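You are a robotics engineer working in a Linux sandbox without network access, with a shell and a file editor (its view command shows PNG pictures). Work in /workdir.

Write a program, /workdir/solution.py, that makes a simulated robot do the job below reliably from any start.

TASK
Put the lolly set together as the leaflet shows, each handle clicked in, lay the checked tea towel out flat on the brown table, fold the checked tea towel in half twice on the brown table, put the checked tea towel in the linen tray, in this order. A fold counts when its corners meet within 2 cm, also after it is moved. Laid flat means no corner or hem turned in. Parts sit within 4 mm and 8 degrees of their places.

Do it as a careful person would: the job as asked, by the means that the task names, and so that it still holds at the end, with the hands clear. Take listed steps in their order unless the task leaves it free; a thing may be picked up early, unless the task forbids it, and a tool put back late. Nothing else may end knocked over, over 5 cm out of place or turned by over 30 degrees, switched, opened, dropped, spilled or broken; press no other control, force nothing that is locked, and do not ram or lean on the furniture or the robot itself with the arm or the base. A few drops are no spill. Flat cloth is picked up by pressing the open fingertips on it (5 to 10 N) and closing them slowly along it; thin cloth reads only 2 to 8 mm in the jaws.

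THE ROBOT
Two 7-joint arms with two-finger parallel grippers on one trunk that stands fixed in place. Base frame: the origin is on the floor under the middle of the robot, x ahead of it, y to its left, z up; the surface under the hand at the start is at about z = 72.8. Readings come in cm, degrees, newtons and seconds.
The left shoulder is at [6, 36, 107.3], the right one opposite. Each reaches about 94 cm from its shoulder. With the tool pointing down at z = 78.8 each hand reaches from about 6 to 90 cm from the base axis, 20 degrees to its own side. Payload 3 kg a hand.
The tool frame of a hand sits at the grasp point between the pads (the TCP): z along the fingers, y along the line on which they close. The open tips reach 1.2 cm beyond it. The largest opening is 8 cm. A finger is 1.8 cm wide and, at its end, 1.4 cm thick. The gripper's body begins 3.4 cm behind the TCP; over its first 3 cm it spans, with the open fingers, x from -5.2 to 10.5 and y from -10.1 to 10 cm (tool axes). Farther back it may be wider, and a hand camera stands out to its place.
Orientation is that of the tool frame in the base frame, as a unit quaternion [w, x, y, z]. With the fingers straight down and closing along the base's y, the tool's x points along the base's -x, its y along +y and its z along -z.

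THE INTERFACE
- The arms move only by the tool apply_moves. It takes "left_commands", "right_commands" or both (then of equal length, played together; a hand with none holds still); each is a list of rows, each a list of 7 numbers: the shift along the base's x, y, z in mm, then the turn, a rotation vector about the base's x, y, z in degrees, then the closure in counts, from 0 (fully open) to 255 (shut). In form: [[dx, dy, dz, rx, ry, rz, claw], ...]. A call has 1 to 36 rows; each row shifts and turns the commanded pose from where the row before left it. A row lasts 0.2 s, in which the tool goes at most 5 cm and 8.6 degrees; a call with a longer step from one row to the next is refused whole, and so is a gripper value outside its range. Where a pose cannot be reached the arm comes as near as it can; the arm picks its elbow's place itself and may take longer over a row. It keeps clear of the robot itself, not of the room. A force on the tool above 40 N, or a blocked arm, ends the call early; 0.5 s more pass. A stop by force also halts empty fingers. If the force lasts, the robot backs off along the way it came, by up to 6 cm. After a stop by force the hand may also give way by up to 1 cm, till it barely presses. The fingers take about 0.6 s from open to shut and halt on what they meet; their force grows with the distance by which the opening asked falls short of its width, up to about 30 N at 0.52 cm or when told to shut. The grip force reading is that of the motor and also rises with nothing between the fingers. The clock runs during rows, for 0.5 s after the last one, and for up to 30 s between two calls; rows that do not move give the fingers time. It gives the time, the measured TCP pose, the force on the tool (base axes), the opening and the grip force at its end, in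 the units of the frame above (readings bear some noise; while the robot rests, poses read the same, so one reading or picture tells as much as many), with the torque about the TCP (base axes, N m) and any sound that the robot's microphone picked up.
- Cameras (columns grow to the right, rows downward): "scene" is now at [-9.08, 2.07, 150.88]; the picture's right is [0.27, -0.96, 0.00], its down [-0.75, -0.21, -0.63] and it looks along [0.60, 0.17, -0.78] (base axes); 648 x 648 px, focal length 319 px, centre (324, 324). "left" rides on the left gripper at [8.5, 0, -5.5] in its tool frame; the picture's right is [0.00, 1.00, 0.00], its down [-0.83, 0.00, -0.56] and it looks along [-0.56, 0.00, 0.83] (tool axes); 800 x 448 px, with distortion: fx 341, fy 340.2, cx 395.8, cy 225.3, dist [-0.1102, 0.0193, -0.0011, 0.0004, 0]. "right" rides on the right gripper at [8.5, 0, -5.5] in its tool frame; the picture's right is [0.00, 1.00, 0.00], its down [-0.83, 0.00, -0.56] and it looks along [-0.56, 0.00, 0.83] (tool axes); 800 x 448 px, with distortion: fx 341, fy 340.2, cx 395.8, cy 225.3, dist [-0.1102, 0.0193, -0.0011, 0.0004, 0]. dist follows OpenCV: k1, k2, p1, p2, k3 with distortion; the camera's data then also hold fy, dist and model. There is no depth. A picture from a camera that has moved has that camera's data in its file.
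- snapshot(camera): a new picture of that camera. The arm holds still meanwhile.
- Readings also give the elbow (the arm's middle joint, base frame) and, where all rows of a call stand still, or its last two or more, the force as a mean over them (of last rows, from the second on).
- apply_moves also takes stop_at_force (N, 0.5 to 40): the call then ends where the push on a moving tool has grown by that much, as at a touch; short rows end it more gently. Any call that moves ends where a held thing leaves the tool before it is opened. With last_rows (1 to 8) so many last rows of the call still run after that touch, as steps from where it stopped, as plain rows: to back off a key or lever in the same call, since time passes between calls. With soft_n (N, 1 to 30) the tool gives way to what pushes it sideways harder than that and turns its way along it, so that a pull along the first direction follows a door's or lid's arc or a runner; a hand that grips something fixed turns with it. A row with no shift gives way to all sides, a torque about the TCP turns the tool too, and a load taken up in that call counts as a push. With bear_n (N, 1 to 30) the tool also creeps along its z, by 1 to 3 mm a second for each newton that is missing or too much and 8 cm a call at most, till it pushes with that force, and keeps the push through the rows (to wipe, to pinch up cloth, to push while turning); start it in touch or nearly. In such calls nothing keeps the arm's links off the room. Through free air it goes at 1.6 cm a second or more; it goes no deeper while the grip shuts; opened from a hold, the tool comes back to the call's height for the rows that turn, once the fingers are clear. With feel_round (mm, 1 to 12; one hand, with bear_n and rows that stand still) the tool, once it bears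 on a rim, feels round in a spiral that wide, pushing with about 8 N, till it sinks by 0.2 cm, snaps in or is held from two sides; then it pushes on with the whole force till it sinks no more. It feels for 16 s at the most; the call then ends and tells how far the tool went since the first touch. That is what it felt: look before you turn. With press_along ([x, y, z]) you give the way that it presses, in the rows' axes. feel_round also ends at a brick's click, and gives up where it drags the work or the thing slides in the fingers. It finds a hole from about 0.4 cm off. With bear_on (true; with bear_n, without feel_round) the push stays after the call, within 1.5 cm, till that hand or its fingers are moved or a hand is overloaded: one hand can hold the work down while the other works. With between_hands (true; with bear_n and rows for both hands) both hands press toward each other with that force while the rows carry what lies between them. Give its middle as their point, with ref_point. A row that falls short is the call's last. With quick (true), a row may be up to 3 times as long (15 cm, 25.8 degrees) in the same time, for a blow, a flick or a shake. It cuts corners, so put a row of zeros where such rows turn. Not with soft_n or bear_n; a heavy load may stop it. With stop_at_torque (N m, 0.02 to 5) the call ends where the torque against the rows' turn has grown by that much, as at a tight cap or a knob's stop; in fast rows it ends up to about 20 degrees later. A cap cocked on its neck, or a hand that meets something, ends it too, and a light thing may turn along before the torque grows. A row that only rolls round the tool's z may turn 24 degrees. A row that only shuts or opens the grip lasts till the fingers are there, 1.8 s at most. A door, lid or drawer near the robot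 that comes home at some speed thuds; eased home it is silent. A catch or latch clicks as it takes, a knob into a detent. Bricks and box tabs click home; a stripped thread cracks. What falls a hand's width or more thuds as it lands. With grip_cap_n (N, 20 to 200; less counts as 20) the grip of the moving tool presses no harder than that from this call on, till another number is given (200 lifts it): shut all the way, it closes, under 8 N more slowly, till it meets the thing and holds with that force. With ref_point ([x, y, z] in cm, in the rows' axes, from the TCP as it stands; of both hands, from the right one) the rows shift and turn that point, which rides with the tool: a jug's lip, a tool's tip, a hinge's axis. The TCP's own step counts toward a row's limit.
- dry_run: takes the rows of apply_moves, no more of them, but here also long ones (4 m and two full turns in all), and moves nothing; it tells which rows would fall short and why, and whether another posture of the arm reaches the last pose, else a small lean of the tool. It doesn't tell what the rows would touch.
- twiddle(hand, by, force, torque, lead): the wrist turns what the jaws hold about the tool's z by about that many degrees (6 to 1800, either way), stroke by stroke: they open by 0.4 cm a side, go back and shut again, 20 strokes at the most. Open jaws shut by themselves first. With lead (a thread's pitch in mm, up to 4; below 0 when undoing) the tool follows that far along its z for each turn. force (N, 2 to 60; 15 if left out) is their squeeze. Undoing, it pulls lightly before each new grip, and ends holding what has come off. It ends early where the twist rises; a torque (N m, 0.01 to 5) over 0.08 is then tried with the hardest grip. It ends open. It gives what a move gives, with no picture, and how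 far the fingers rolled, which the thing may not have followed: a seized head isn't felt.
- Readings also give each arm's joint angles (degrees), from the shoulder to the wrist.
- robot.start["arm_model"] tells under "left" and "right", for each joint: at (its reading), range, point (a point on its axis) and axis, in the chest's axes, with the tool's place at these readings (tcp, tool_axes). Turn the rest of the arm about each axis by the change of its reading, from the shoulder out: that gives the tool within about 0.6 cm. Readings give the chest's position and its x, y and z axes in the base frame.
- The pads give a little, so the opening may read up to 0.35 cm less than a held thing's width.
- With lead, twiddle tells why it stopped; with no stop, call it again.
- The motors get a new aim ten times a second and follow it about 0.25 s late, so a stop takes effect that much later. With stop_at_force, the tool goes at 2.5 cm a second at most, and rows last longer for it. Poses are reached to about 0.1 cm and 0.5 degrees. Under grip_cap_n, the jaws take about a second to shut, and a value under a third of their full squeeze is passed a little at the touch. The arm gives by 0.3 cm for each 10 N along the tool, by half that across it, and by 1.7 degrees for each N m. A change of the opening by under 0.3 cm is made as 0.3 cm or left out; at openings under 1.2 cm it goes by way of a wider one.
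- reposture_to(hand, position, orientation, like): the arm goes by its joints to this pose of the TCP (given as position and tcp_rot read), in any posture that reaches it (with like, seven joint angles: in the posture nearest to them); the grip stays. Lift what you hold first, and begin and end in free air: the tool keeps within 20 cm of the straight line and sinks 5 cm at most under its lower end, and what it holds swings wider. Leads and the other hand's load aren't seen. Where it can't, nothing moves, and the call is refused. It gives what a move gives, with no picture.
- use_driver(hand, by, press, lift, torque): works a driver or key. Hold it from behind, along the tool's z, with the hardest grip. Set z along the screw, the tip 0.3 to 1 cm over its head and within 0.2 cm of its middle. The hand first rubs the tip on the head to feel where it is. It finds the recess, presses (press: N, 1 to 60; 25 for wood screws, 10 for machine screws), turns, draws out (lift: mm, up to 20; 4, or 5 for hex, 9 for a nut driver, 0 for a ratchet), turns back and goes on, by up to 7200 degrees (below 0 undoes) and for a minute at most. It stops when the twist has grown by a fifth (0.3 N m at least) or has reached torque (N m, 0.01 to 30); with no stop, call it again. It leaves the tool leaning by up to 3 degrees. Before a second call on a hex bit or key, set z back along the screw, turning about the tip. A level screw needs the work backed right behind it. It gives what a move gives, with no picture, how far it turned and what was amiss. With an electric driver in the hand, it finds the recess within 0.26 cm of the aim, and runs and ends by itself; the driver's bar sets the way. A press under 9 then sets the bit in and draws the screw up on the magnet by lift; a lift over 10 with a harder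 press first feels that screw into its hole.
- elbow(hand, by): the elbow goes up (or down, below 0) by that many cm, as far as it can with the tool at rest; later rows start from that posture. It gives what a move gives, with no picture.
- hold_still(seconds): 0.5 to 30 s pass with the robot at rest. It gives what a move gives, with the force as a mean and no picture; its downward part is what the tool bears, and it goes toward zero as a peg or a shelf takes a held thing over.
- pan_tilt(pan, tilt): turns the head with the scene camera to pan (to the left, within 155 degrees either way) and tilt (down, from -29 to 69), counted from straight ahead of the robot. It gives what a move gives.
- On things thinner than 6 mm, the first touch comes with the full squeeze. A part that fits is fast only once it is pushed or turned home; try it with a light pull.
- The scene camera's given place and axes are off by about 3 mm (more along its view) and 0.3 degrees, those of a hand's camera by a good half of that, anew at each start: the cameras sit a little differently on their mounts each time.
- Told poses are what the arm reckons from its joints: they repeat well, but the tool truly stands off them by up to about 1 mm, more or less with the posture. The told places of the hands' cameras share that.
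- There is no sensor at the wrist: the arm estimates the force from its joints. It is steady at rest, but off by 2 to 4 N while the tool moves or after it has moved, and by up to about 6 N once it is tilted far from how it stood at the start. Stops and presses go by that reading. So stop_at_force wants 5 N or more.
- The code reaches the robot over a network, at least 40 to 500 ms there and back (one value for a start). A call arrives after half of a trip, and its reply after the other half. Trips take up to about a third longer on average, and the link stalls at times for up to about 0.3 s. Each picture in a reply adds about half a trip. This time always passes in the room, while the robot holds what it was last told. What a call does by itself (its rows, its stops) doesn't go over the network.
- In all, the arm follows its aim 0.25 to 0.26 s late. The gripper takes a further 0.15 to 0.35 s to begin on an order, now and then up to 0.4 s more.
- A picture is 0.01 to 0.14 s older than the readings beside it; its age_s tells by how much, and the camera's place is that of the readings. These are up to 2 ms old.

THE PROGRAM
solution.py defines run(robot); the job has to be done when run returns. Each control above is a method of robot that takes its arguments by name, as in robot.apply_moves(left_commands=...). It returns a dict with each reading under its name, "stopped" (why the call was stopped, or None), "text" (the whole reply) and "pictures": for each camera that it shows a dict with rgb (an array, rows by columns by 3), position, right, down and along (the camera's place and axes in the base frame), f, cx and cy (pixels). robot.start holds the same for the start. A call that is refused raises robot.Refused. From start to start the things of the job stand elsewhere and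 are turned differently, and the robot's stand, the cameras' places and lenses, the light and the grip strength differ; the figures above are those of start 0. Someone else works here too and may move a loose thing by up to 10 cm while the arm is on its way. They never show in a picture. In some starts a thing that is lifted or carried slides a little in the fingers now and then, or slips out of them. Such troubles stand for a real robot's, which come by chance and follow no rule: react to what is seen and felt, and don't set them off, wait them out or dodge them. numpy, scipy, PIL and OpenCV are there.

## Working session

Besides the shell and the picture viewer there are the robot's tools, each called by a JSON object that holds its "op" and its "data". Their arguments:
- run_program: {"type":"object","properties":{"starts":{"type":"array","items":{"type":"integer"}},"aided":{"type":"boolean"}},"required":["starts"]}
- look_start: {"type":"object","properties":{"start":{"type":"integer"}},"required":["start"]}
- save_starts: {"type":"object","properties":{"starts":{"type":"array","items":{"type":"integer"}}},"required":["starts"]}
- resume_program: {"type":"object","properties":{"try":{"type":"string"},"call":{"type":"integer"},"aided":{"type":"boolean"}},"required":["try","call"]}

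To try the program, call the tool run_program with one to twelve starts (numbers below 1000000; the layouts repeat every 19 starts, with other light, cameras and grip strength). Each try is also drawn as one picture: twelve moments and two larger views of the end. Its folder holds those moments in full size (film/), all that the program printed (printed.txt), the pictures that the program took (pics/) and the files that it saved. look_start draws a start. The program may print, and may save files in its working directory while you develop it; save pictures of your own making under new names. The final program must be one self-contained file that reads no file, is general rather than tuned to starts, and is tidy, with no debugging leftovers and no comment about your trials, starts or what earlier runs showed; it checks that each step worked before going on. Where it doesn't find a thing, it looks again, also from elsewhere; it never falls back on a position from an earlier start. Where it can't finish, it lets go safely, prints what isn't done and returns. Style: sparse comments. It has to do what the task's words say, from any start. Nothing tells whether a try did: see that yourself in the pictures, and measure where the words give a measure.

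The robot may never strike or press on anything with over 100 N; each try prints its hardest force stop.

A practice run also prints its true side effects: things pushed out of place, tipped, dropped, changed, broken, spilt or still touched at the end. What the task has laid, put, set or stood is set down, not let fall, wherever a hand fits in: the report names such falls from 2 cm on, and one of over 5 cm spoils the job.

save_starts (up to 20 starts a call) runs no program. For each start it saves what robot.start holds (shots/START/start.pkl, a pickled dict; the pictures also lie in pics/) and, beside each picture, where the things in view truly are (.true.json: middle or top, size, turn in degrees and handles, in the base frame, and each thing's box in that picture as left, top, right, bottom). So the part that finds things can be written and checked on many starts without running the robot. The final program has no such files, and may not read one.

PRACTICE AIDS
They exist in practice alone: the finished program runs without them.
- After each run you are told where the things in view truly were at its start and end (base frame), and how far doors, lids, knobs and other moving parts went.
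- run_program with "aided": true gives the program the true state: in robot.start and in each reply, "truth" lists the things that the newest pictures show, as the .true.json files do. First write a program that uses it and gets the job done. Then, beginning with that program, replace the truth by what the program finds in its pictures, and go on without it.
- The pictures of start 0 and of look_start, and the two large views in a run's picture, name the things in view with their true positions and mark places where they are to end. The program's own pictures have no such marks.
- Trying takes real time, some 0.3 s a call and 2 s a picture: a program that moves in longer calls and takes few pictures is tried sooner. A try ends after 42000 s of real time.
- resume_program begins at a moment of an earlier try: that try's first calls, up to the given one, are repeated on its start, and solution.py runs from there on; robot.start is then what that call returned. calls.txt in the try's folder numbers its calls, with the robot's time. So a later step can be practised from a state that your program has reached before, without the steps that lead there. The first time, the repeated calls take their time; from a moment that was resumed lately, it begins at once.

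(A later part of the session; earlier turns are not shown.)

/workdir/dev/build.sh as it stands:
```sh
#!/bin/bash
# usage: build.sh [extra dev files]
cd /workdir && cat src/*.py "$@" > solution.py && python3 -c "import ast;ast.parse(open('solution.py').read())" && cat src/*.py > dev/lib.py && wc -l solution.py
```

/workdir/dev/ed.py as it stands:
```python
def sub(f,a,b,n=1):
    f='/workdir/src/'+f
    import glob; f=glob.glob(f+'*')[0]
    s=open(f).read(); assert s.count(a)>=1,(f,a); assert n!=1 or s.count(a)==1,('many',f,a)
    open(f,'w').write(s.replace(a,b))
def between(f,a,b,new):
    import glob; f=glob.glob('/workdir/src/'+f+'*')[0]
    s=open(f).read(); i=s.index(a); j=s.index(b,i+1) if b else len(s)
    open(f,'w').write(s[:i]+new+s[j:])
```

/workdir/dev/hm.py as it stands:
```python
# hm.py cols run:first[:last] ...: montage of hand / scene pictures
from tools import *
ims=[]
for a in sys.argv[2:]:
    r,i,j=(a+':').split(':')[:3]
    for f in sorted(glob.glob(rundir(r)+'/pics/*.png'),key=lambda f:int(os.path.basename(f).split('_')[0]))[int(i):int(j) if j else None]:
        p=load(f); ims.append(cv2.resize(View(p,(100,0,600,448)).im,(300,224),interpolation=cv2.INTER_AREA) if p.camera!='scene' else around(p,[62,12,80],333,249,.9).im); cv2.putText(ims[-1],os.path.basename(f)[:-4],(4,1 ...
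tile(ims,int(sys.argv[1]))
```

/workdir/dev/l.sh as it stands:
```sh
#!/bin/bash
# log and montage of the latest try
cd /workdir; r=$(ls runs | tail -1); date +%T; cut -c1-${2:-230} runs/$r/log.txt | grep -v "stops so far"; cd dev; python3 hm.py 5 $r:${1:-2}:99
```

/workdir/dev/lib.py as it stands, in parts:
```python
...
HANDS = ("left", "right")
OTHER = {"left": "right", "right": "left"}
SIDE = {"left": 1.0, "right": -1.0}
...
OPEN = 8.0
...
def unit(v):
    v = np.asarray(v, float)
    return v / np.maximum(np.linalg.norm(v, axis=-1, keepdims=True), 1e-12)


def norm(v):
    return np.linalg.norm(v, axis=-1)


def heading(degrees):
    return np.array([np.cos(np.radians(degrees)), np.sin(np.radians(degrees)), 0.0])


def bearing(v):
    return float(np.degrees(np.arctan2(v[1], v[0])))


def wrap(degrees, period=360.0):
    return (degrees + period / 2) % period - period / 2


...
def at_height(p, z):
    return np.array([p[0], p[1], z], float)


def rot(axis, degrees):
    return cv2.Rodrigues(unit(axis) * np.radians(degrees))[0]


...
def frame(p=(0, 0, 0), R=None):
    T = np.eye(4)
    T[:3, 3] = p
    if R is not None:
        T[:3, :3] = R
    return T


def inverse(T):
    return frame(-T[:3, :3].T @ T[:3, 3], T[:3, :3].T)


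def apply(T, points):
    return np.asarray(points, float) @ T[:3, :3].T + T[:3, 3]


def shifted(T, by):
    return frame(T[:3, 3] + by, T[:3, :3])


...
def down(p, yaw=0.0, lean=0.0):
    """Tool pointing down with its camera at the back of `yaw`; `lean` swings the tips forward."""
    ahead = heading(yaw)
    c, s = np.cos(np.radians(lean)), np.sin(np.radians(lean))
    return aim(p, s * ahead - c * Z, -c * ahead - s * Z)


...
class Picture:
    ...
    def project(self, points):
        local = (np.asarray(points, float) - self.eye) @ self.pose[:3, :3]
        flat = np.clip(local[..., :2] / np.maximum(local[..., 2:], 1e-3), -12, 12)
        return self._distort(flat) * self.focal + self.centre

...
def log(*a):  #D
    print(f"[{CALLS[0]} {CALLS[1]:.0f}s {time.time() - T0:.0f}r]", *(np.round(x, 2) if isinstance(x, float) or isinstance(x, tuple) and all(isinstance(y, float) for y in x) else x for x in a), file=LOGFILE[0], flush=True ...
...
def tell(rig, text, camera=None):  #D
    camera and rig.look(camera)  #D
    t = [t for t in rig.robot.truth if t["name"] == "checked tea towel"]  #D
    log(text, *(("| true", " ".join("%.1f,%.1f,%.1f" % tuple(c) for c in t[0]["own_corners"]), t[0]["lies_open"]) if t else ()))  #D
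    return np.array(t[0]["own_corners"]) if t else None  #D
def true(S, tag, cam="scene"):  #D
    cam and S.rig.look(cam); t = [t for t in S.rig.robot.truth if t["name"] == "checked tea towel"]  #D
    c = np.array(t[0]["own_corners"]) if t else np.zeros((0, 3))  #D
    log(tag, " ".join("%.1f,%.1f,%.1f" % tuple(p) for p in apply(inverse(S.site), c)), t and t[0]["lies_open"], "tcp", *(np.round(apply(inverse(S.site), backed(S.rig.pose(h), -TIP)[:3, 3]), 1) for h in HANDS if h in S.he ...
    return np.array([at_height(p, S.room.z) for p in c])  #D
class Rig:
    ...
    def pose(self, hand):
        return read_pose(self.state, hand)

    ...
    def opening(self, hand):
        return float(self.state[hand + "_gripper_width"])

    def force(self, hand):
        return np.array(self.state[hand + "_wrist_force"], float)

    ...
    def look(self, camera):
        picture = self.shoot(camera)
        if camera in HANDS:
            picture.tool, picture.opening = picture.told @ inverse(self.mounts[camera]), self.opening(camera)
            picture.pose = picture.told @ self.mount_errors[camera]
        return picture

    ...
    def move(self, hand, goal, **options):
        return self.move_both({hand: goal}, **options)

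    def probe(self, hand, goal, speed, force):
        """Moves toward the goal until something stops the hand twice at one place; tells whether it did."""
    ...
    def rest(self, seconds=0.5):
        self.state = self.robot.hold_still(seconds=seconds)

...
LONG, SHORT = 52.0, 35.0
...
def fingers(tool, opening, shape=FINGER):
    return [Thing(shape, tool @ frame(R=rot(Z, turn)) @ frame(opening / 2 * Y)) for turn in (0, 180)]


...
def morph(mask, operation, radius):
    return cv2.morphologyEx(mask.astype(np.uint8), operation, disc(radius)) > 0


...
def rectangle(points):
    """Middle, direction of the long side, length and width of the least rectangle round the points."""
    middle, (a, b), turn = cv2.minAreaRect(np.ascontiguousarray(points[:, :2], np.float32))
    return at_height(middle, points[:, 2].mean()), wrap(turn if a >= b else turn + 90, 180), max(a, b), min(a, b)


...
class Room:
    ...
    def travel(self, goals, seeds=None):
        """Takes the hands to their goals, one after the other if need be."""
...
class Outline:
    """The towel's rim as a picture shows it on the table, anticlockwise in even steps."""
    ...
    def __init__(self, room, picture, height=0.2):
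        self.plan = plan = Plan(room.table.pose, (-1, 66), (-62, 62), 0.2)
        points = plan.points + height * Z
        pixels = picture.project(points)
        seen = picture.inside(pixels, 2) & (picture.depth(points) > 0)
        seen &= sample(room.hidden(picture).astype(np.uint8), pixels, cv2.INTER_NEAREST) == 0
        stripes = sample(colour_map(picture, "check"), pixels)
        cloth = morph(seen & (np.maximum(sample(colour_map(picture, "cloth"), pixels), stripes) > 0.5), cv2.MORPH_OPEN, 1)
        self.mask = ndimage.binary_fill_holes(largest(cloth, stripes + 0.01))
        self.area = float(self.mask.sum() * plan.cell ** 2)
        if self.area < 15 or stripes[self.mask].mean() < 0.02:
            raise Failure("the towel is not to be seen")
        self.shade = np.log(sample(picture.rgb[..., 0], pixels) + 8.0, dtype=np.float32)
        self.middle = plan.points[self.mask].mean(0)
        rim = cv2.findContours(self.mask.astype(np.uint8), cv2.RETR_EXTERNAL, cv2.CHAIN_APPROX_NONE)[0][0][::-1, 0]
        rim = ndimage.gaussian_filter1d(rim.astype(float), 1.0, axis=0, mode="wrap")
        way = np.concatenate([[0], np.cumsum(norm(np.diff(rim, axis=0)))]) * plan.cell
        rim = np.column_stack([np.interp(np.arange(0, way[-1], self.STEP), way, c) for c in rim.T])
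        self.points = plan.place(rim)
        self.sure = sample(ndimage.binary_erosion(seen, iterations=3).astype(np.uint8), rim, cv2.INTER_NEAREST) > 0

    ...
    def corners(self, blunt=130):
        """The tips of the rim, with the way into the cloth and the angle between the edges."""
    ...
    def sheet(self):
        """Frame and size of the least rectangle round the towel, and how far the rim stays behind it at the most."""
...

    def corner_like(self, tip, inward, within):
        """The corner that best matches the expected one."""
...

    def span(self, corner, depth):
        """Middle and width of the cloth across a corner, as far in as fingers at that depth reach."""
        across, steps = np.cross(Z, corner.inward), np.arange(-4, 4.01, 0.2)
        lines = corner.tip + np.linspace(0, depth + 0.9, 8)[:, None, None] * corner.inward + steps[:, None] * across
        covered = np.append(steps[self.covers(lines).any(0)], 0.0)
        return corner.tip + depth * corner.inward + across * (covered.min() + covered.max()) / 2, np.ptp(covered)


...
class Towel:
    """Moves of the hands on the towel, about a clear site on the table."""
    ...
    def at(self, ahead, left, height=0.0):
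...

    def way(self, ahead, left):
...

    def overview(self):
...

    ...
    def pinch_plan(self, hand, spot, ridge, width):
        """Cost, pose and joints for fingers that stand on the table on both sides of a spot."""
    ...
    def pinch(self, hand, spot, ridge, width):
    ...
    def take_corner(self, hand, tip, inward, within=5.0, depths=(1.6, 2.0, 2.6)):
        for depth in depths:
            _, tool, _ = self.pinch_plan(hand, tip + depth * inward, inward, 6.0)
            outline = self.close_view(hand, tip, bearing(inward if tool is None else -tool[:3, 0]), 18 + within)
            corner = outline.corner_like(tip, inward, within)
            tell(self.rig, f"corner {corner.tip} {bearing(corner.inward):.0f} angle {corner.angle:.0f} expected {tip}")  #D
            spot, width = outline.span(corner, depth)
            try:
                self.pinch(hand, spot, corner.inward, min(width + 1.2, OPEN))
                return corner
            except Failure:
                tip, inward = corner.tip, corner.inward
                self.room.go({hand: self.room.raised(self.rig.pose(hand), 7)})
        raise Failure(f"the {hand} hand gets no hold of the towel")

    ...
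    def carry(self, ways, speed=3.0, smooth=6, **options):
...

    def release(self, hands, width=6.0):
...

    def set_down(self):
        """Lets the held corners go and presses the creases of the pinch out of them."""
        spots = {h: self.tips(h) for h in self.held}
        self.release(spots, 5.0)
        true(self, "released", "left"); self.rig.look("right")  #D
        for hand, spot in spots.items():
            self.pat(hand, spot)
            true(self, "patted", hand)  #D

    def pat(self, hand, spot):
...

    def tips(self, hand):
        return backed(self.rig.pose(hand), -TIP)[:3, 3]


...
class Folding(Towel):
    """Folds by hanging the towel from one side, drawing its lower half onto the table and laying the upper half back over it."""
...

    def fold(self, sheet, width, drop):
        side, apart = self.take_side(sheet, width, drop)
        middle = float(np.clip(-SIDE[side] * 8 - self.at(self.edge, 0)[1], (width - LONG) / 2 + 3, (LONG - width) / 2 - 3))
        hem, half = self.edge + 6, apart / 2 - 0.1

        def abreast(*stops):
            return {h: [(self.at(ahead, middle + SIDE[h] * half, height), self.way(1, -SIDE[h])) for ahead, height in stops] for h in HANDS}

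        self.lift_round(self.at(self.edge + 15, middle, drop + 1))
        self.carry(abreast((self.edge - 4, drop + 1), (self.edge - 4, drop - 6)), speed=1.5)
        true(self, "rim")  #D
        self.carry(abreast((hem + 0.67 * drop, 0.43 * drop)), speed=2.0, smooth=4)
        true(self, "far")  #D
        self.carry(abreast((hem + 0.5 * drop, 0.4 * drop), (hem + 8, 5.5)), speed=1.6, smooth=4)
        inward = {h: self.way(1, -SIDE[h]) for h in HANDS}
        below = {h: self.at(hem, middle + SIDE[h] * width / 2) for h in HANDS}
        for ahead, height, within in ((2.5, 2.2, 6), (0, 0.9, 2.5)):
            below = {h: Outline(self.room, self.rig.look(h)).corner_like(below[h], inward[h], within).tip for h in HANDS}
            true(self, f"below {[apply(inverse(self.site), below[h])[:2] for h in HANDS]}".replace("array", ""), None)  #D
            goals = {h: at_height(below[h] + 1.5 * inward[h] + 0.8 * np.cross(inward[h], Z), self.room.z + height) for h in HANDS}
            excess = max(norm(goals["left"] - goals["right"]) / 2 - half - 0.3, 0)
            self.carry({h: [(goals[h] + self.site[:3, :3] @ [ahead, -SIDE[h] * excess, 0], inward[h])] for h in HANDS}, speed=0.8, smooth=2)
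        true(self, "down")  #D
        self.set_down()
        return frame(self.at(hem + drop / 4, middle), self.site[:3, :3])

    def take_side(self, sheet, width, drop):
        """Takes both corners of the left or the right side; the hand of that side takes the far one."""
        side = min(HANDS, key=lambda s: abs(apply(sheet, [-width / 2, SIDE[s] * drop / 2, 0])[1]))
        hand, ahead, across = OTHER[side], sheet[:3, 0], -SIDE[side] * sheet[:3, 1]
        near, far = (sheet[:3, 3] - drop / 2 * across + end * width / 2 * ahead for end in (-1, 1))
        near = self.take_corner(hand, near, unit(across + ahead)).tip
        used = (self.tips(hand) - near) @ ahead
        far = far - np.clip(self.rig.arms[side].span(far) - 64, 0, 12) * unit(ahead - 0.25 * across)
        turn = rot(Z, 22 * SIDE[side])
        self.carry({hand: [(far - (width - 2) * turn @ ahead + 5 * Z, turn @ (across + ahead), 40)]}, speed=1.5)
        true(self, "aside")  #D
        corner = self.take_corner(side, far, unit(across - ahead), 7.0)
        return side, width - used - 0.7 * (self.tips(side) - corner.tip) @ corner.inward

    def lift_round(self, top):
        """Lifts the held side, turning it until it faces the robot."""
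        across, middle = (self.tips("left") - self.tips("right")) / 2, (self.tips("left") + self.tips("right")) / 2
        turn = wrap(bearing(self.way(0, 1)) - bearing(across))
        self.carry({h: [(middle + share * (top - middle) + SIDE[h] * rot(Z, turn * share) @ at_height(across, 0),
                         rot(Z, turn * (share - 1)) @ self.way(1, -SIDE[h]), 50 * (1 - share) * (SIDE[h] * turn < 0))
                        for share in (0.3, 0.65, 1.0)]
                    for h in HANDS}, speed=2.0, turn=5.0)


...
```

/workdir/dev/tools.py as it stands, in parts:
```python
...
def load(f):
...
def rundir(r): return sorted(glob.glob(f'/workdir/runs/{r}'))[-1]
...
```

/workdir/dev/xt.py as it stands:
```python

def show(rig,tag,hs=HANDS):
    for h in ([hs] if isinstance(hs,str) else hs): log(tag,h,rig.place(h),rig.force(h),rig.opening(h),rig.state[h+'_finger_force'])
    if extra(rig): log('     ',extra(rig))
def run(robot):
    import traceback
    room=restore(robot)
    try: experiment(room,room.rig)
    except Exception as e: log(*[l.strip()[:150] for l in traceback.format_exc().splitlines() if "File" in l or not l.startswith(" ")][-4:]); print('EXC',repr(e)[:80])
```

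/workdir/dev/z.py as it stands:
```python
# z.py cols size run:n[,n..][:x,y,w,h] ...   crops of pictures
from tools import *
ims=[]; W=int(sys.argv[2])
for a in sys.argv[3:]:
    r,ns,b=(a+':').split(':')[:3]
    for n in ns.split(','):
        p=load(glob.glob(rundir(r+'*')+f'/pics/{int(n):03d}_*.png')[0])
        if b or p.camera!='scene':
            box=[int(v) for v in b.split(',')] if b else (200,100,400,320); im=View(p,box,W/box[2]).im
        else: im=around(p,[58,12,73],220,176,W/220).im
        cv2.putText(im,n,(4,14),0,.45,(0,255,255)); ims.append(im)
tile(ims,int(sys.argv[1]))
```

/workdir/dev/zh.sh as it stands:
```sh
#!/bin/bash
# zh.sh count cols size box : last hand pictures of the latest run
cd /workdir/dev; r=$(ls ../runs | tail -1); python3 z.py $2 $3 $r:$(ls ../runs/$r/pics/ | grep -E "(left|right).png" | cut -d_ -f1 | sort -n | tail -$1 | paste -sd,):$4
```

View /workdir/dev/a.png

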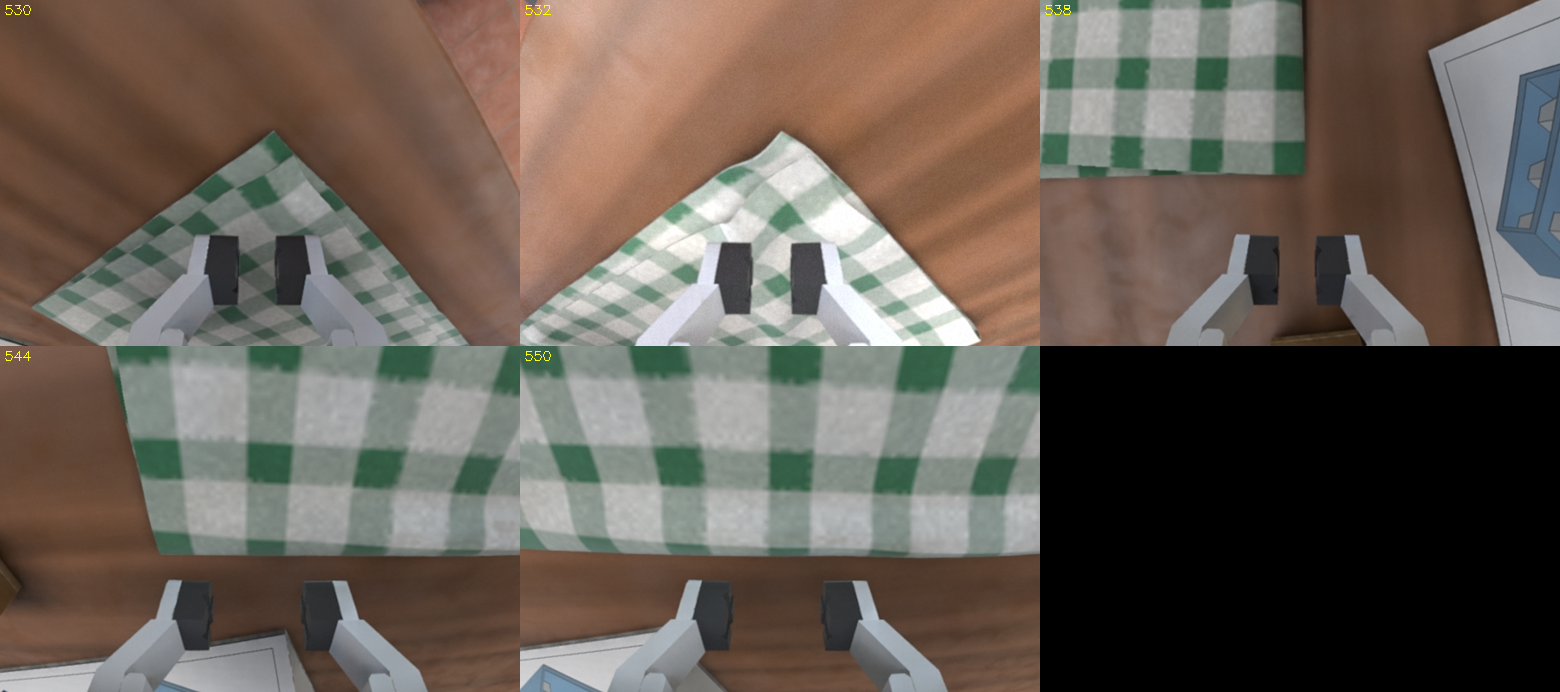

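```bash
cd /workdir/dev && cat > e.py <<'E'
from ed import *
sub('30','''        self.middle = plan.points[self.mask].mean(0)
''','''        self.hems = plan.points[cloth & morph(morph(seen & ~cloth, cv2.MORPH_OPEN, 5), cv2.MORPH_DILATE, 1)]
''')
sub('30','''    def span(self, corner, depth):''','''    def square(self, tip, inward):
        """Where the hems of a corner meet when they are drawn straight on, whatever becomes of the tip itself."""
        local = (self.hems - tip) @ np.column_stack([inward, np.cross(Z, inward), Z])
        local = local[(np.abs(norm(local) - 8.5) < 4) & (local[:, 0] > 0)]
        sides, fits = [local[side * local[:, 1] > 1] for side in (1, -1)], []
        if min(map(len, sides)) < 8:
            return tip
        for turn in range(-24, 25, 2):
            normals = np.array([heading(turn - 45), heading(turn + 45)])
            offsets = [np.median(side @ normal) for side, normal in zip(sides, normals)]
            misfit = sum(np.minimum(np.abs(s @ n - o), 0.5).mean() for s, n, o in zip(sides, normals, offsets))
            fits.append((misfit, (np.array(offsets) - 0.1) @ normals))
        misfit, meeting = min(fits, key=lambda f: f[0])
        log("   square", meeting[:2], round(misfit, 2), *map(len, sides))  #D
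        return tip + rot(Z, bearing(inward)) @ meeting * (norm(meeting) < 3.5)

    def span(self, corner, depth):''')
sub('32','''            try:
                self.pinch(hand, spot, corner.inward, min(width + 1.2, OPEN))
                return corner
''','''            try:
                self.pinch(hand, spot, corner.inward, min(width + 1.2, OPEN))
                return corner
''')
between('32','    def set_down(self):','    def tips(self, hand):','''    def pat(self, hand, spot, width=1.3, floor=0.0):
        """Presses the crease of a pinch out, from where the hand hovers."""
        rig = self.rig
        rig.asked[hand] = width
        tool = shifted(rig.pose(hand), at_height(spot - self.tips(hand), self.room.z + floor - min(f.lowest for f in fingers(rig.pose(hand), width))))
        rig.move(hand, shifted(tool, 3.5 * Z), speed=1.5, settle=2)
        rig.move(hand, shifted(tool, 1.5 * Z), speed=0.5, settle=0)
        rig.probe(hand, shifted(tool, -0.4 * Z), 0.2, 7)
        rig.move(hand, shifted(tool, 5 * Z), speed=1.5)

    def flatten(self, hand, tip, inward):
        _, tool, joints = self.pinch_plan(hand, tip + 2 * inward, inward, 4.0)
        if tool is not None:
            self.room.travel({hand: shifted(tool, 5 * Z)}, {hand: joints})
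            for depth, width in ((4.0, 3.6), (2.0, 1.3)):
                self.pat(hand, tip + depth * inward, width)
                true(self, "flattened", hand)  #D

''')
between('34','    def fold(self','    def lift_round','''    def fold(self, sheet, width, drop):
        side, beyond = self.take_side(sheet, width, drop)
        middle = float(np.clip(-SIDE[side] * 8 - self.at(self.edge, 0)[1], (width - LONG) / 2 + 3, (LONG - width) / 2 - 3))
        hem, inward = self.edge + 6, {h: self.way(1, -SIDE[h]) for h in HANDS}

        def above(corners, *stops):
            return {h: [(corners[h] - beyond[h] + self.site[:3, :3] @ [ahead, 0, height], inward[h]) for ahead, height in stops] for h in HANDS}

        below = {h: self.at(hem, middle + SIDE[h] * (width / 2 - 0.2)) for h in HANDS}
        self.lift_round(self.at(self.edge + 15, middle, drop + 1))
        self.carry(above(below, (-11, drop + 1), (-11, drop - 6)), speed=1.5)
        true(self, "rim")  #D
        self.carry(above(below, (0.67 * drop - 1, 0.43 * drop)), speed=2.0, smooth=4)
        true(self, "far")  #D
        self.carry(above(below, (0.5 * drop - 2, 0.5 * drop - 2.5), (6, 6.3)), speed=1.6, smooth=4)
        reaches = {}
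        for hand in HANDS:
            outline = Outline(self.room, self.rig.look(hand))
            below[hand] = outline.square(outline.corner_like(below[hand], inward[hand], 6).tip, inward[hand])
            reaches[hand] = outline.reach(below[hand], inward[hand])
        true(self, f"below {[apply(inverse(self.site), below[h])[:2] for h in HANDS]} {reaches}".replace("array", ""), None)  #D
        excess = (norm(below["left"] - below["right"]) - width) / 2
        aims = {h: below[h] - max(excess, 0) * self.way(0, SIDE[h]) for h in HANDS}
        self.carry(above(aims, (2.0, 3.0), (0, 0.9)), speed=0.8, smooth=2)
        for _ in range(2):
            slid = {h: np.clip(1.4 * (Outline(self.room, self.rig.look(h)).reach(below[h], inward[h]) - reaches[h]), 0, 2) for h in HANDS}
            true(self, f"down {np.array(list(slid.values()))}", None)  #D
            if max(slid.values()) < 0.35:
                break
            for hand in HANDS:
                below[hand], aims[hand] = (p[hand] + 1.2 * slid[hand] * self.way(-1, 0) for p in (below, aims))
            self.carry(above(aims, (0, 0.9)), speed=0.8, smooth=1)
        self.release(HANDS, 5.0)
        true(self, "released", "left"); self.rig.look("right")  #D
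        for hand in HANDS:
            self.pat(hand, aims[hand] + 2 * inward[hand])
            true(self, "patted", hand)  #D
        return frame((below["left"] + below["right"]) / 2 + drop / 4 * self.way(1, 0), self.site[:3, :3])

    def take_side(self, sheet, width, drop):
        """Takes both corners of the left or the right side; the hand of that side takes the far one.

        Returns the side, and how far each corner will lie beyond its hand once it is laid down.
        """
        side = min(HANDS, key=lambda s: abs(apply(sheet, [-width / 2, SIDE[s] * drop / 2, 0])[1]))
        hand, ahead, across = OTHER[side], sheet[:3, 0], -SIDE[side] * sheet[:3, 1]
        near, far = (sheet[:3, 3] - drop / 2 * across + end * width / 2 * ahead for end in (-1, 1))
        beyond = {hand: self.take_square(hand, near, unit(across + ahead))}
        far = far - np.clip(self.rig.arms[side].span(far) - 64, 0, 12) * unit(ahead - 0.25 * across)
        turn = rot(Z, 22 * SIDE[side])
        self.carry({hand: [(far - (width - 2) * turn @ ahead + 5 * Z, turn @ (across + ahead), 40)]}, speed=1.5)
        beyond[side] = self.take_square(side, far, unit(across - ahead))
        return side, beyond

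    def take_square(self, hand, tip, inward):
        inward = self.take_corner(hand, tip, inward, 7.0).inward
        self.rig.move(hand, shifted(self.rig.pose(hand), -1.2 * inward), speed=0.6)
        grip = at_height(self.tips(hand), self.room.z)
        tip = Outline(self.room, self.rig.look(hand)).square(grip - 1.5 * inward, inward)
        beyond = rot(Z, bearing(self.way(1, -SIDE[hand])) - bearing(inward)) @ (tip - grip)
        tell(self.rig, f"beyond {beyond @ self.site[:3, :3]} tip {tip}")  #D
        return beyond

''')
sub('30','''    def span(self, corner, depth):''','''    def reach(self, tip, inward):
        """How far the cloth sticks out beyond a point near one of its corners."""
        return float(np.max((tip - self.hems[norm(self.hems - tip) < 4]) @ inward, initial=-4))

    def span(self, corner, depth):''')
E
python3 e.py; cat > x10.py <<'E'
def sheet_of(S):
    o=S.overview(); m,turn,l,w=rectangle(o.points); true(S,f'rect {l:.1f} {w:.1f}',None)
    return frame(at_height(m,S.room.z),rot(Z,bearing(S.way(1,0))+wrap(turn-bearing(S.way(1,0)),90)))
def experiment(room,rig):
    T=Towel(room); sheet=sheet_of(T)
    for h in HANDS:
        for e in (1,-1):
            T.flatten(h,apply(sheet,[e*SHORT/2,SIDE[h]*LONG/2,0]),sheet[:3,:3]@unit([-e,-SIDE[h],0]))
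    S=Folding(room)
    S.fold(sheet_of(S),SHORT,LONG)
    S.fold(sheet_of(S),LONG/2,SHORT)
    sheet_of(S)
E
./build.sh /tmp/ctx.py dev/xt.py dev/x10.py
```

```text
2377 solution.py
```

{"op": "resume_program", "data": {"try": "035_start13", "call": 403, "aided": true}}

```text
start 13: the program ran to its end; ended at 997 s after 70 calls; force stops 0; side effects: du towel is still touched; picture: runs/056_start13/film.png
truly, at the start (base frame, cm): lolly stand middle [63.2, -24.7, 75.1], turned -84.0 degrees; filling funnel middle [46.2, -9.8, 75.7], turned -95.0 degrees; lolly mould middle [55.9, -9.8, 76.6], turned -90.0 degrees; lolly mould middle [51.9, -18.6, 76.6], turned -96.0 degrees; lolly mould middle [50.9, -37.4, 76.6], turned -78.0 degrees; lolly handle middle [54.1, 0.1, 74.6], turned 65.0 degrees; lolly handle middle [62.6, -42.0, 74.6], turned 114.0 degrees; lolly handle middle [68.7, -7.9, 74.6], turned 146.0 degrees; checked tea towel middle [65.1, 17.1, 75.1], its own corners [[56.9, 12.7, 73.1], [64.3, 4.2, 74.3], [75.3, 28.1, 73.1], [60.7, 28.8, 73.2]], 25% lying open; brown table top [74.2, 15.3, 73.0], turned -84.0 degrees; tray top [60.6, 60.0, 73.6], turned -95.0 degrees; drying block middle [75.0, -23.3, 74.5], turned -84.0 degrees; lolly set leaflet middle [95.6, -16.6, 86.2], turned -72.0 degrees
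truly, at the end (base frame, cm): lolly stand middle [62.9, -34.7, 75.1], turned -84.0 degrees; filling funnel middle [66.6, -34.2, 77.3], turned -95.0 degrees; lolly mould middle [62.0, -40.4, 77.4], turned -84.0 degrees; lolly mould middle [60.6, -29.2, 77.4], turned -84.0 degrees; lolly mould middle [61.3, -34.8, 77.4], turned -84.0 degrees; lolly handle middle [60.6, -29.2, 80.3], turned 96.0 degrees; lolly handle middle [62.0, -40.4, 80.3], turned 96.0 degrees; lolly handle middle [61.3, -34.8, 80.3], turned 96.0 degrees; checked tea towel middle [59.9, 12.3, 73.2], its own corners [[75.3, 39.8, 73.1], [40.1, 35.9, 73.1], [44.8, -15.0, 74.1], [79.1, -11.8, 73.3]], 97% lying open; brown table top [74.2, 15.3, 73.0], turned -84.0 degrees; drying block middle [74.9, -23.9, 74.5], turned -84.0 degrees
EXC Failure('the towel is not to be seen')
```

```bash
cd /workdir && dev/l.sh 2 170 | grep -v "corner\|pinch"; dev/zh.sh 32 8 240 100,40,600,400
```

```text
06:15:27
[5 878s 5r] rect 51.4 36.0 18.1,26.7,-0.0 -16.5,25.8,-0.0 -17.9,-24.5,-0.0 17.7,-24.9,0.3 0.99 tcp
[12 892s 21r] flattened 18.2,26.7,-0.0 -16.5,25.8,-0.0 -17.9,-24.5,-0.0 17.7,-24.9,0.3 0.99 tcp
[18 901s 31r] flattened 18.2,26.6,-0.0 -16.5,25.8,-0.0 -17.9,-24.5,-0.0 17.7,-24.9,0.3 0.99 tcp
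[25 913s 45r] flattened 18.2,26.6,-0.0 -16.9,26.3,-0.0 -17.9,-24.5,-0.0 17.7,-24.9,0.3 1.0 tcp
[31 922s 55r] flattened 18.2,26.6,-0.0 -16.9,26.3,-0.0 -17.9,-24.5,-0.0 17.7,-24.9,0.3 1.0 tcp
[38 936s 69r] flattened 18.2,26.6,-0.0 -16.9,26.3,-0.0 -17.9,-24.5,-0.0 17.8,-24.9,0.3 1.0 tcp
[44 946s 82r] flattened 18.3,26.6,-0.0 -16.9,26.3,-0.0 -17.4,-24.9,-0.0 17.8,-24.8,0.2 1.0 tcp
[51 959s 96r] flattened 18.3,26.6,-0.0 -16.9,26.3,-0.0 -17.5,-24.9,-0.0 17.9,-24.8,0.2 1.0 tcp
[57 968s 108r] flattened 18.3,26.6,-0.0 -16.9,26.3,-0.0 -17.5,-24.9,-0.0 17.9,-24.8,0.2 1.0 tcp
[60 974s 112r] rect 51.6 36.0 18.3,26.6,-0.0 -16.9,26.3,-0.0 -17.5,-24.9,-0.0 17.9,-24.8,0.2 1.0 tcp
[70 997s 146r] File "solution.py", line 2205, in take_side File "solution.py", line 2216, in take_square File "solution.py", line 1827, in __init__ <run_path>.Failure: th
```

View /workdir/dev/a.png

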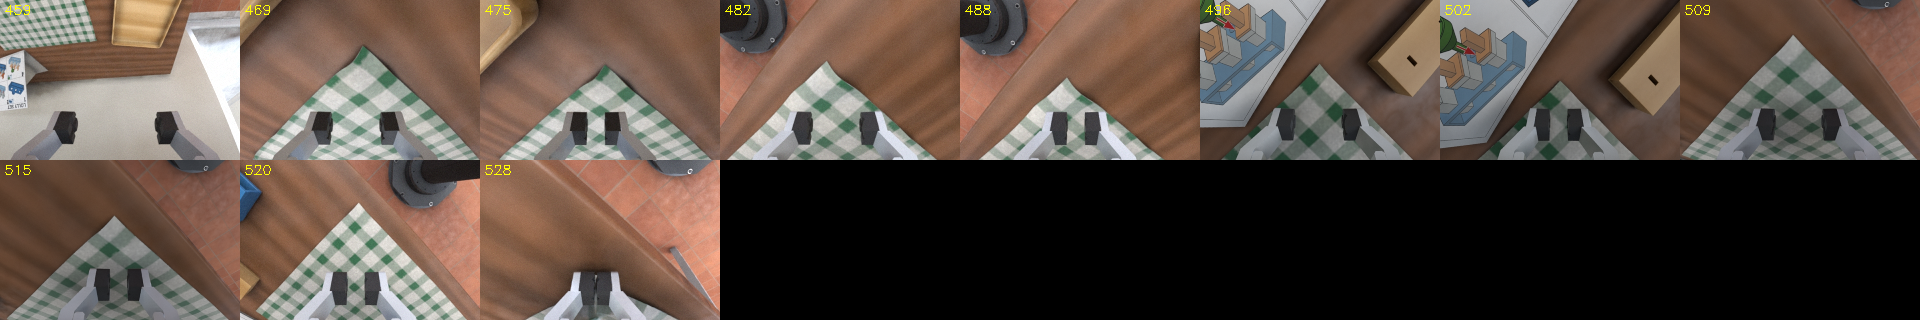

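```bash
cd /workdir/dev && cat > m18.py <<'E'
from tools import *
import json
f=glob.glob(rundir('056*')+'/pics/528_*.png')[0]; p=load(f); im=np.ascontiguousarray(p.rgb[...,::-1])
c=np.array([[75.3, 39.8, 73.1], [40.1, 35.9, 73.1], [44.8, -15.0, 74.1], [79.1, -11.8, 73.3]]); v=c[1]+c[3]-c[0]; v[2]=73.1; print(v,p.eye)
for q in (c[1],c[3]):
    for s in range(0,20,2): cv2.circle(im,tuple(map(int,p.project(v+s*unit(q-v)))),2,(0,0,255),-1)
cv2.imwrite('a.png',im)
E
python3 m18.py; grep -E "corner|pinch" ../runs/056*/log.txt | cut -c1-120
```

```text
[ 43.9 -15.7  73.1] [ 39.7  -20.86  80.46]
[62 978s 116r] corner [ 44.98 -14.58  73.14] 49 angle 92 expected [ 45.51 -14.42  73.14] | true 75.3,40.2,73.1 40.3,36.2
[68 996s 142r] pinch left [ 46.02 -13.37  73.14] 6.4 touch -0.13 lean 0 0.21 26.2
```

View /workdir/dev/a.png

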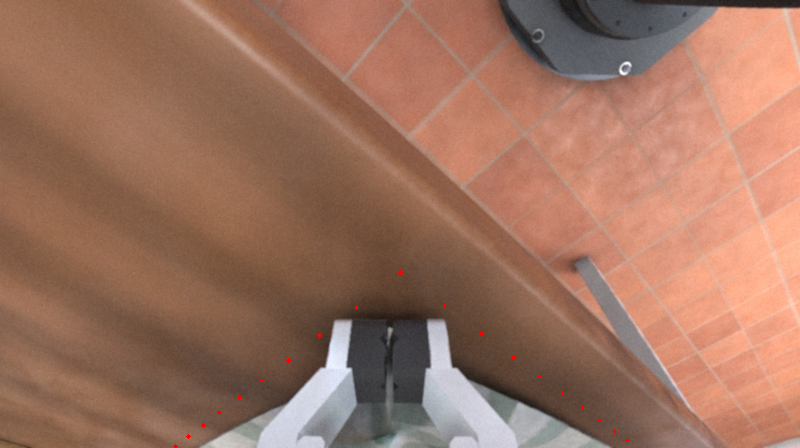

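```bash
cd /workdir/dev && cat > e.py <<'E'
from ed import *
between('34','    def fold(self','    def lift_round','''    def fold(self, sheet, width, drop):
        side = self.take_side(sheet, width, drop)
        middle = float(np.clip(-SIDE[side] * 8 - self.at(self.edge, 0)[1], (width - LONG) / 2 + 3, (LONG - width) / 2 - 3))
        hem, half, inward = self.edge + 6, width / 2 - 2.2, {h: self.way(1, -SIDE[h]) for h in HANDS}

        def abreast(*stops):
            return {h: [(self.at(ahead[h] if isinstance(ahead, dict) else ahead, middle + SIDE[h] * half, height), inward[h]) for ahead, height in stops] for h in HANDS}

        self.lift_round(self.at(self.edge + 15, middle, drop + 1))
        self.carry(abreast((self.edge - 5, drop + 1), (self.edge - 5, drop - 6)), speed=1.5)
        f0 = None
        for _ in range(14):
            half += 0.15
            self.carry(abreast((self.edge - 5, drop - 6)), smooth=1); self.rig.rest(0.5)
            f = np.array([self.rig.force(h) @ self.way(0, -SIDE[h]) for h in HANDS]); f0 = f if f0 is None else f0
            log("  taut", round(norm(self.tips("left") - self.tips("right")), 2), f - f0, [self.rig.opening(h) for h in HANDS])
            if (f - f0).mean() > 3:
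                break
        half -= 0.3
        true(self, "rim")  #D
        self.carry(abreast((self.edge - 5, drop - 6), (hem + 0.67 * drop, 0.43 * drop)), speed=2.0, smooth=4)
        true(self, "far")  #D
        self.carry(abreast((hem + 0.5 * drop - 1, 0.5 * drop - 2.5), (hem + 7.3, 6.3)), speed=1.6, smooth=4)
        below, reaches, goals = {}, {}, {}
        for hand in HANDS:
            outline = Outline(self.room, self.rig.look(hand))
            below[hand] = outline.square(outline.corner_like(self.at(hem, middle + SIDE[hand] * width / 2), inward[hand], 6).tip, inward[hand])
            reaches[hand] = outline.reach(below[hand], inward[hand])
        aside = apply(inverse(self.site), (below["left"] + below["right"]) / 2)[1] - middle
        for hand in HANDS:
            goals[hand] = apply(inverse(self.site), below[hand])[0] + np.interp(width / 2 - half + SIDE[hand] * aside, (0, 1.2, 2.2), (1.9, 1.4, 0.2))
        true(self, f"below {[apply(inverse(self.site), below[h])[:2] for h in HANDS]} {np.array([*reaches.values(), width / 2 - half, aside])}".replace("array", ""), None)  #D
        self.carry(abreast(({h: goals[h] + 2 for h in HANDS}, 3.0), (goals, 0.9)), speed=0.8, smooth=2)
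        for _ in range(2):
            slid = {h: np.clip(1.4 * (Outline(self.room, self.rig.look(h)).reach(below[h], inward[h]) - reaches[h]), 0, 2) for h in HANDS}
            true(self, f"down {np.array(list(slid.values()))}", None)  #D
            if max(slid.values()) < 0.35:
                break
            for hand in HANDS:
                below[hand], goals[hand] = below[hand] + 1.2 * slid[hand] * self.way(-1, 0), goals[hand] - 1.2 * slid[hand]
            self.carry(abreast((goals, 0.9)), speed=0.8, smooth=1)
        self.rig.look("scene")  #D
        self.release(HANDS, 5.0)
        true(self, "released", "left"); self.rig.look("right")  #D
        for hand in HANDS:
            self.pat(hand, below[hand] + 2 * inward[hand])
            true(self, "patted", hand)  #D
        return frame((below["left"] + below["right"]) / 2 + drop / 4 * self.way(1, 0), self.site[:3, :3])

    def take_side(self, sheet, width, drop):
        """Takes both corners of the left or the right side; the hand of that side takes the far one."""
        side = min(HANDS, key=lambda s: abs(apply(sheet, [-width / 2, SIDE[s] * drop / 2, 0])[1]))
        hand, ahead, across = OTHER[side], sheet[:3, 0], -SIDE[side] * sheet[:3, 1]
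        near, far = (sheet[:3, 3] - drop / 2 * across + end * width / 2 * ahead for end in (-1, 1))
        self.take_corner(hand, near, unit(across + ahead))
        far = far - np.clip(self.rig.arms[side].span(far) - 64, 0, 12) * unit(ahead - 0.25 * across)
        turn = rot(Z, 22 * SIDE[side])
        self.carry({hand: [(far - (width - 2) * turn @ ahead + 5 * Z, turn @ (across + ahead), 40)]}, speed=1.5)
        self.take_corner(side, far, unit(across - ahead), 7.0)
        return side

''')
sub('30','if self.area < 15 or stripes[self.mask].mean() < 0.02:','if self.area < 2 or self.area > 60 and stripes[self.mask].mean() < 0.02:')
E
python3 e.py; cat > x10.py <<'E'
def sheet_of(S):
    o=S.overview(); m,turn,l,w=rectangle(o.points); true(S,f'rect {l:.1f} {w:.1f}',None)
    return frame(at_height(m,S.room.z),rot(Z,bearing(S.way(1,0))+wrap(turn-bearing(S.way(1,0)),90)))
def experiment(room,rig):
    S=Folding(room)
    S.fold(sheet_of(S),SHORT,LONG)
    S.fold(sheet_of(S),LONG/2,SHORT)
    sheet_of(S)
E
./build.sh /tmp/ctx.py dev/xt.py dev/x10.py; grep -n "97[0-9]\.[0-9] s" ../runs/056_start13/calls.txt
```

```text
2371 solution.py
461:461 972.3 s apply_moves
462:462 973.5 s pan_tilt
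463:463 973.6 s snapshot
464:464 978.2 s apply_moves
465:465 978.3 s snapshot
```

{"op": "resume_program", "data": {"try": "056_start13", "call": 463, "aided": true}}

```text
start 13: the program ran to its end; ended at 1236 s after 142 calls; force stops 0; side effects: none; picture: runs/057_start13/film.png
truly, at the start (base frame, cm): lolly stand middle [63.2, -24.7, 75.1], turned -84.0 degrees; filling funnel middle [46.2, -9.8, 75.7], turned -95.0 degrees; lolly mould middle [55.9, -9.8, 76.6], turned -90.0 degrees; lolly mould middle [51.9, -18.6, 76.6], turned -96.0 degrees; lolly mould middle [50.9, -37.4, 76.6], turned -78.0 degrees; lolly handle middle [54.1, 0.1, 74.6], turned 65.0 degrees; lolly handle middle [62.6, -42.0, 74.6], turned 114.0 degrees; lolly handle middle [68.7, -7.9, 74.6], turned 146.0 degrees; checked tea towel middle [65.1, 17.1, 75.1], its own corners [[56.9, 12.7, 73.1], [64.3, 4.2, 74.3], [75.3, 28.1, 73.1], [60.7, 28.8, 73.2]], 25% lying open; brown table top [74.2, 15.3, 73.0], turned -84.0 degrees; tray top [60.6, 60.0, 73.6], turned -95.0 degrees; drying block middle [75.0, -23.3, 74.5], turned -84.0 degrees; lolly set leaflet middle [95.6, -16.6, 86.2], turned -72.0 degrees
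truly, at the end (base frame, cm): lolly stand middle [62.9, -34.7, 75.1], turned -84.0 degrees; filling funnel middle [66.6, -34.2, 77.3], turned -95.0 degrees; lolly mould middle [62.0, -40.4, 77.4], turned -84.0 degrees; lolly mould middle [60.6, -29.2, 77.4], turned -84.0 degrees; lolly mould middle [61.3, -34.8, 77.4], turned -84.0 degrees; lolly handle middle [60.6, -29.2, 80.3], turned 96.0 degrees; lolly handle middle [62.0, -40.4, 80.3], turned 96.0 degrees; lolly handle middle [61.3, -34.8, 80.3], turned 96.0 degrees; checked tea towel middle [56.5, 11.1, 73.6], its own corners [[49.7, 19.7, 73.4], [49.0, 24.6, 73.1], [51.2, 27.0, 73.1], [47.5, 21.1, 74.8]], 29% lying open; brown table top [74.2, 15.3, 73.0], turned -84.0 degrees; tray top [60.6, 60.0, 73.6], turned -95.0 degrees
```

```bash
cd /workdir && dev/l.sh 2 200 | grep -v "corner"; dev/zh.sh 24 8 240 200,100,400,348
```

```text
06:27:50
[5 977s 105r] rect 51.6 36.0 18.3,26.6,-0.0 -16.9,26.3,-0.0 -17.5,-24.9,-0.0 17.9,-24.8,0.2 1.0 tcp
[13 999s 131r] pinch left [ 46.01 -13.39  73.14] 6.4 touch -0.14 lean 0 0.21 25.6
[22 1025s 195r] pinch right [65.81 -8.25 73.14] 6.4 touch 0.0 lean 0 0.16 26.1
[26 1041s 234r]   taut 30.93 [0. 0.] [0.21, 0.13]
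[28 1043s 239r]   taut 31.25 [ 0.1  -0.47] [0.21, 0.13]
[30 1046s 244r]   taut 31.47 [-1.13 -0.61] [0.21, 0.13]
[32 1048s 248r]   taut 31.83 [ 1.68 -0.49] [0.21, 0.13]
[34 1050s 253r]   taut 32.09 [0.09 0.29] [0.21, 0.13]
[36 1052s 257r]   taut 32.37 [ 0.72 -0.09] [0.21, 0.13]
[38 1054s 262r]   taut 32.72 [-0.6   0.11] [0.21, 0.13]
[40 1057s 266r]   taut 33.01 [-0.67 -0.11] [0.21, 0.13]
[42 1059s 270r]   taut 33.31 [-0.46  0.05] [0.21, 0.13]
[44 1061s 275r]   taut 33.56 [0.08 0.53] [0.21, 0.13]
[46 1064s 280r]   taut 33.87 [1.81 1.75] [0.21, 0.13]
[48 1066s 284r]   taut 34.1 [0.83 2.73] [0.21, 0.13]
[50 1068s 288r]   taut 34.37 [2.99 4.07] [0.21, 0.13]
[51 1068s 289r] rim -23.2,-18.5,-2.1 -23.3,16.5,-1.1 -25.0,15.9,46.5 -24.5,-19.1,46.7 0.07 tcp [-24.5  15.4  46. ] [-24.4 -19.   46. ]
[53 1075s 307r] far -13.5,-17.6,-0.0 -11.6,17.5,1.2 20.8,15.7,22.9 21.0,-18.9,23.0 0.71 tcp [21.3 15.2 22.3] [ 21.1 -18.8  22.6]
[55 1082s 322r]    square [-0.86  0.47] 0.11 40 40
[56 1082s 323r]    square [-0.46  0.1 ] 0.11 40 40
[56 1082s 323r] below [([-11.54,  18.09]), ([-13.63, -17.63])] [-0.8  -0.39  0.55  2.01] -13.5,-17.6,-0.0 -11.6,17.5,1.2 -6.8,15.6,6.8 -6.2,-18.9,6.9 0.51 tcp [-6.2 15.1  6.3] [ -6.2 -18.8   6.3]
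[59 1086s 334r] down [0.   0.59] -14.1,-17.5,0.1 -11.6,17.5,0.9 -11.9,15.6,1.4 -11.9,-18.8,1.5 0.51 tcp [-11.3  15.1   0.9] [-11.8 -18.7   0.9]
[62 1087s 340r] down [0.   0.09] -14.2,-17.5,0.1 -11.6,17.6,0.9 -11.9,15.7,1.4 -12.5,-18.7,1.5 0.51 tcp [-11.3  15.2   0.9] [-12.4 -18.7   0.9]
[66 1092s 346r] released -14.3,-17.5,-0.0 -11.6,17.7,0.7 -12.4,15.9,0.9 -12.8,-19.2,0.5 0.52 tcp
[73 1101s 360r] patted -14.3,-17.5,-0.0 -11.5,17.8,0.1 -12.4,15.9,0.4 -12.8,-19.2,0.5 0.52 tcp
[79 1110s 378r] patted -14.3,-17.5,-0.0 -11.5,17.8,0.1 -12.4,15.9,0.4 -13.1,-19.2,0.3 0.52 tcp
[82 1116s 382r] rect 36.9 26.6 -14.3,-17.5,-0.0 -11.5,17.8,0.1 -12.4,15.9,0.4 -13.1,-19.2,0.3 0.52 tcp
[90 1136s 415r] pinch left [50.16 -7.32 73.14] 7.8 touch -0.13 lean 0 0.26 25.2
[99 1166s 494r] pinch right [58.97 -4.21 73.14] 7.0 touch -0.01 lean 12 0.29 7.0
[103 1180s 534r]   taut 21.76 [0. 0.] [0.26, 0.31]
[105 1183s 540r]   taut 22.14 [2.73 2.03] [0.26, 0.34]
[107 1185s 544r]   taut 22.34 [2.2  2.72] [0.26, 0.36]
[109 1188s 550r]   taut 22.75 [5.08 4.49] [0.26, 0.21]
[110 1188s 551r] rim -23.9,9.0,29.1 -22.6,12.3,-2.0 -23.4,14.7,-0.0 -24.9,9.9,32.1 0.09 tcp [-24.5   9.6  29. ] [-24.5 -13.2  29. ]
[112 1193s 568r] far 10.3,8.7,15.2 -10.2,13.3,0.1 -8.1,15.8,-0.0 9.4,9.7,18.2 0.35 tcp [ 9.8  9.4 15.1] [  9.8 -12.8  15.1]
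[114 1198s 581r]    square [-1.9  2.3] 0.17 44 40
[115 1198s 582r]    square [-0.71  0.07] 0.28 40 39
[115 1198s 582r] below [([-9.96, 15.92]), ([-13.22,  -9.59])] [-1.4  -0.65  1.9   4.95] -5.6,8.8,6.4 -10.2,13.3,0.1 -8.1,15.8,-0.0 -6.6,9.7,9.3 0.29 tcp [-6.1  9.3  6.3] [ -6.2 -13.    6.3]
[118 1202s 594r] down [0.  0.4] -9.2,8.8,1.0 -9.7,13.8,0.1 -7.3,15.9,-0.0 -10.2,9.8,4.0 0.28 tcp [-9.7  9.4  0.9] [-11.2 -12.9   1.1]
[121 1203s 599r] down [0.   0.12] -9.3,8.8,1.0 -9.6,13.8,0.1 -7.1,16.0,-0.0 -10.3,9.7,4.0 0.28 tcp [-9.8  9.4  0.9] [-11.7 -12.8   1. ]
[126 1210s 614r] released -9.3,8.9,0.3 -9.5,13.9,0.1 -7.1,16.0,-0.0 -11.3,10.5,1.6 0.29 tcp
[133 1221s 628r] patted -9.3,8.9,0.3 -9.4,13.8,-0.0 -7.0,16.0,-0.0 -11.2,10.5,1.6 0.29 tcp
[139 1230s 645r] patted -9.3,8.9,0.3 -9.4,13.8,-0.0 -7.0,16.0,-0.0 -11.3,10.5,1.7 0.29 tcp
[142 1236s 649r] rect 29.7 20.4 -9.3,8.9,0.3 -9.4,13.8,-0.0 -7.0,16.0,-0.0 -11.3,10.5,1.7 0.29 tcp
```

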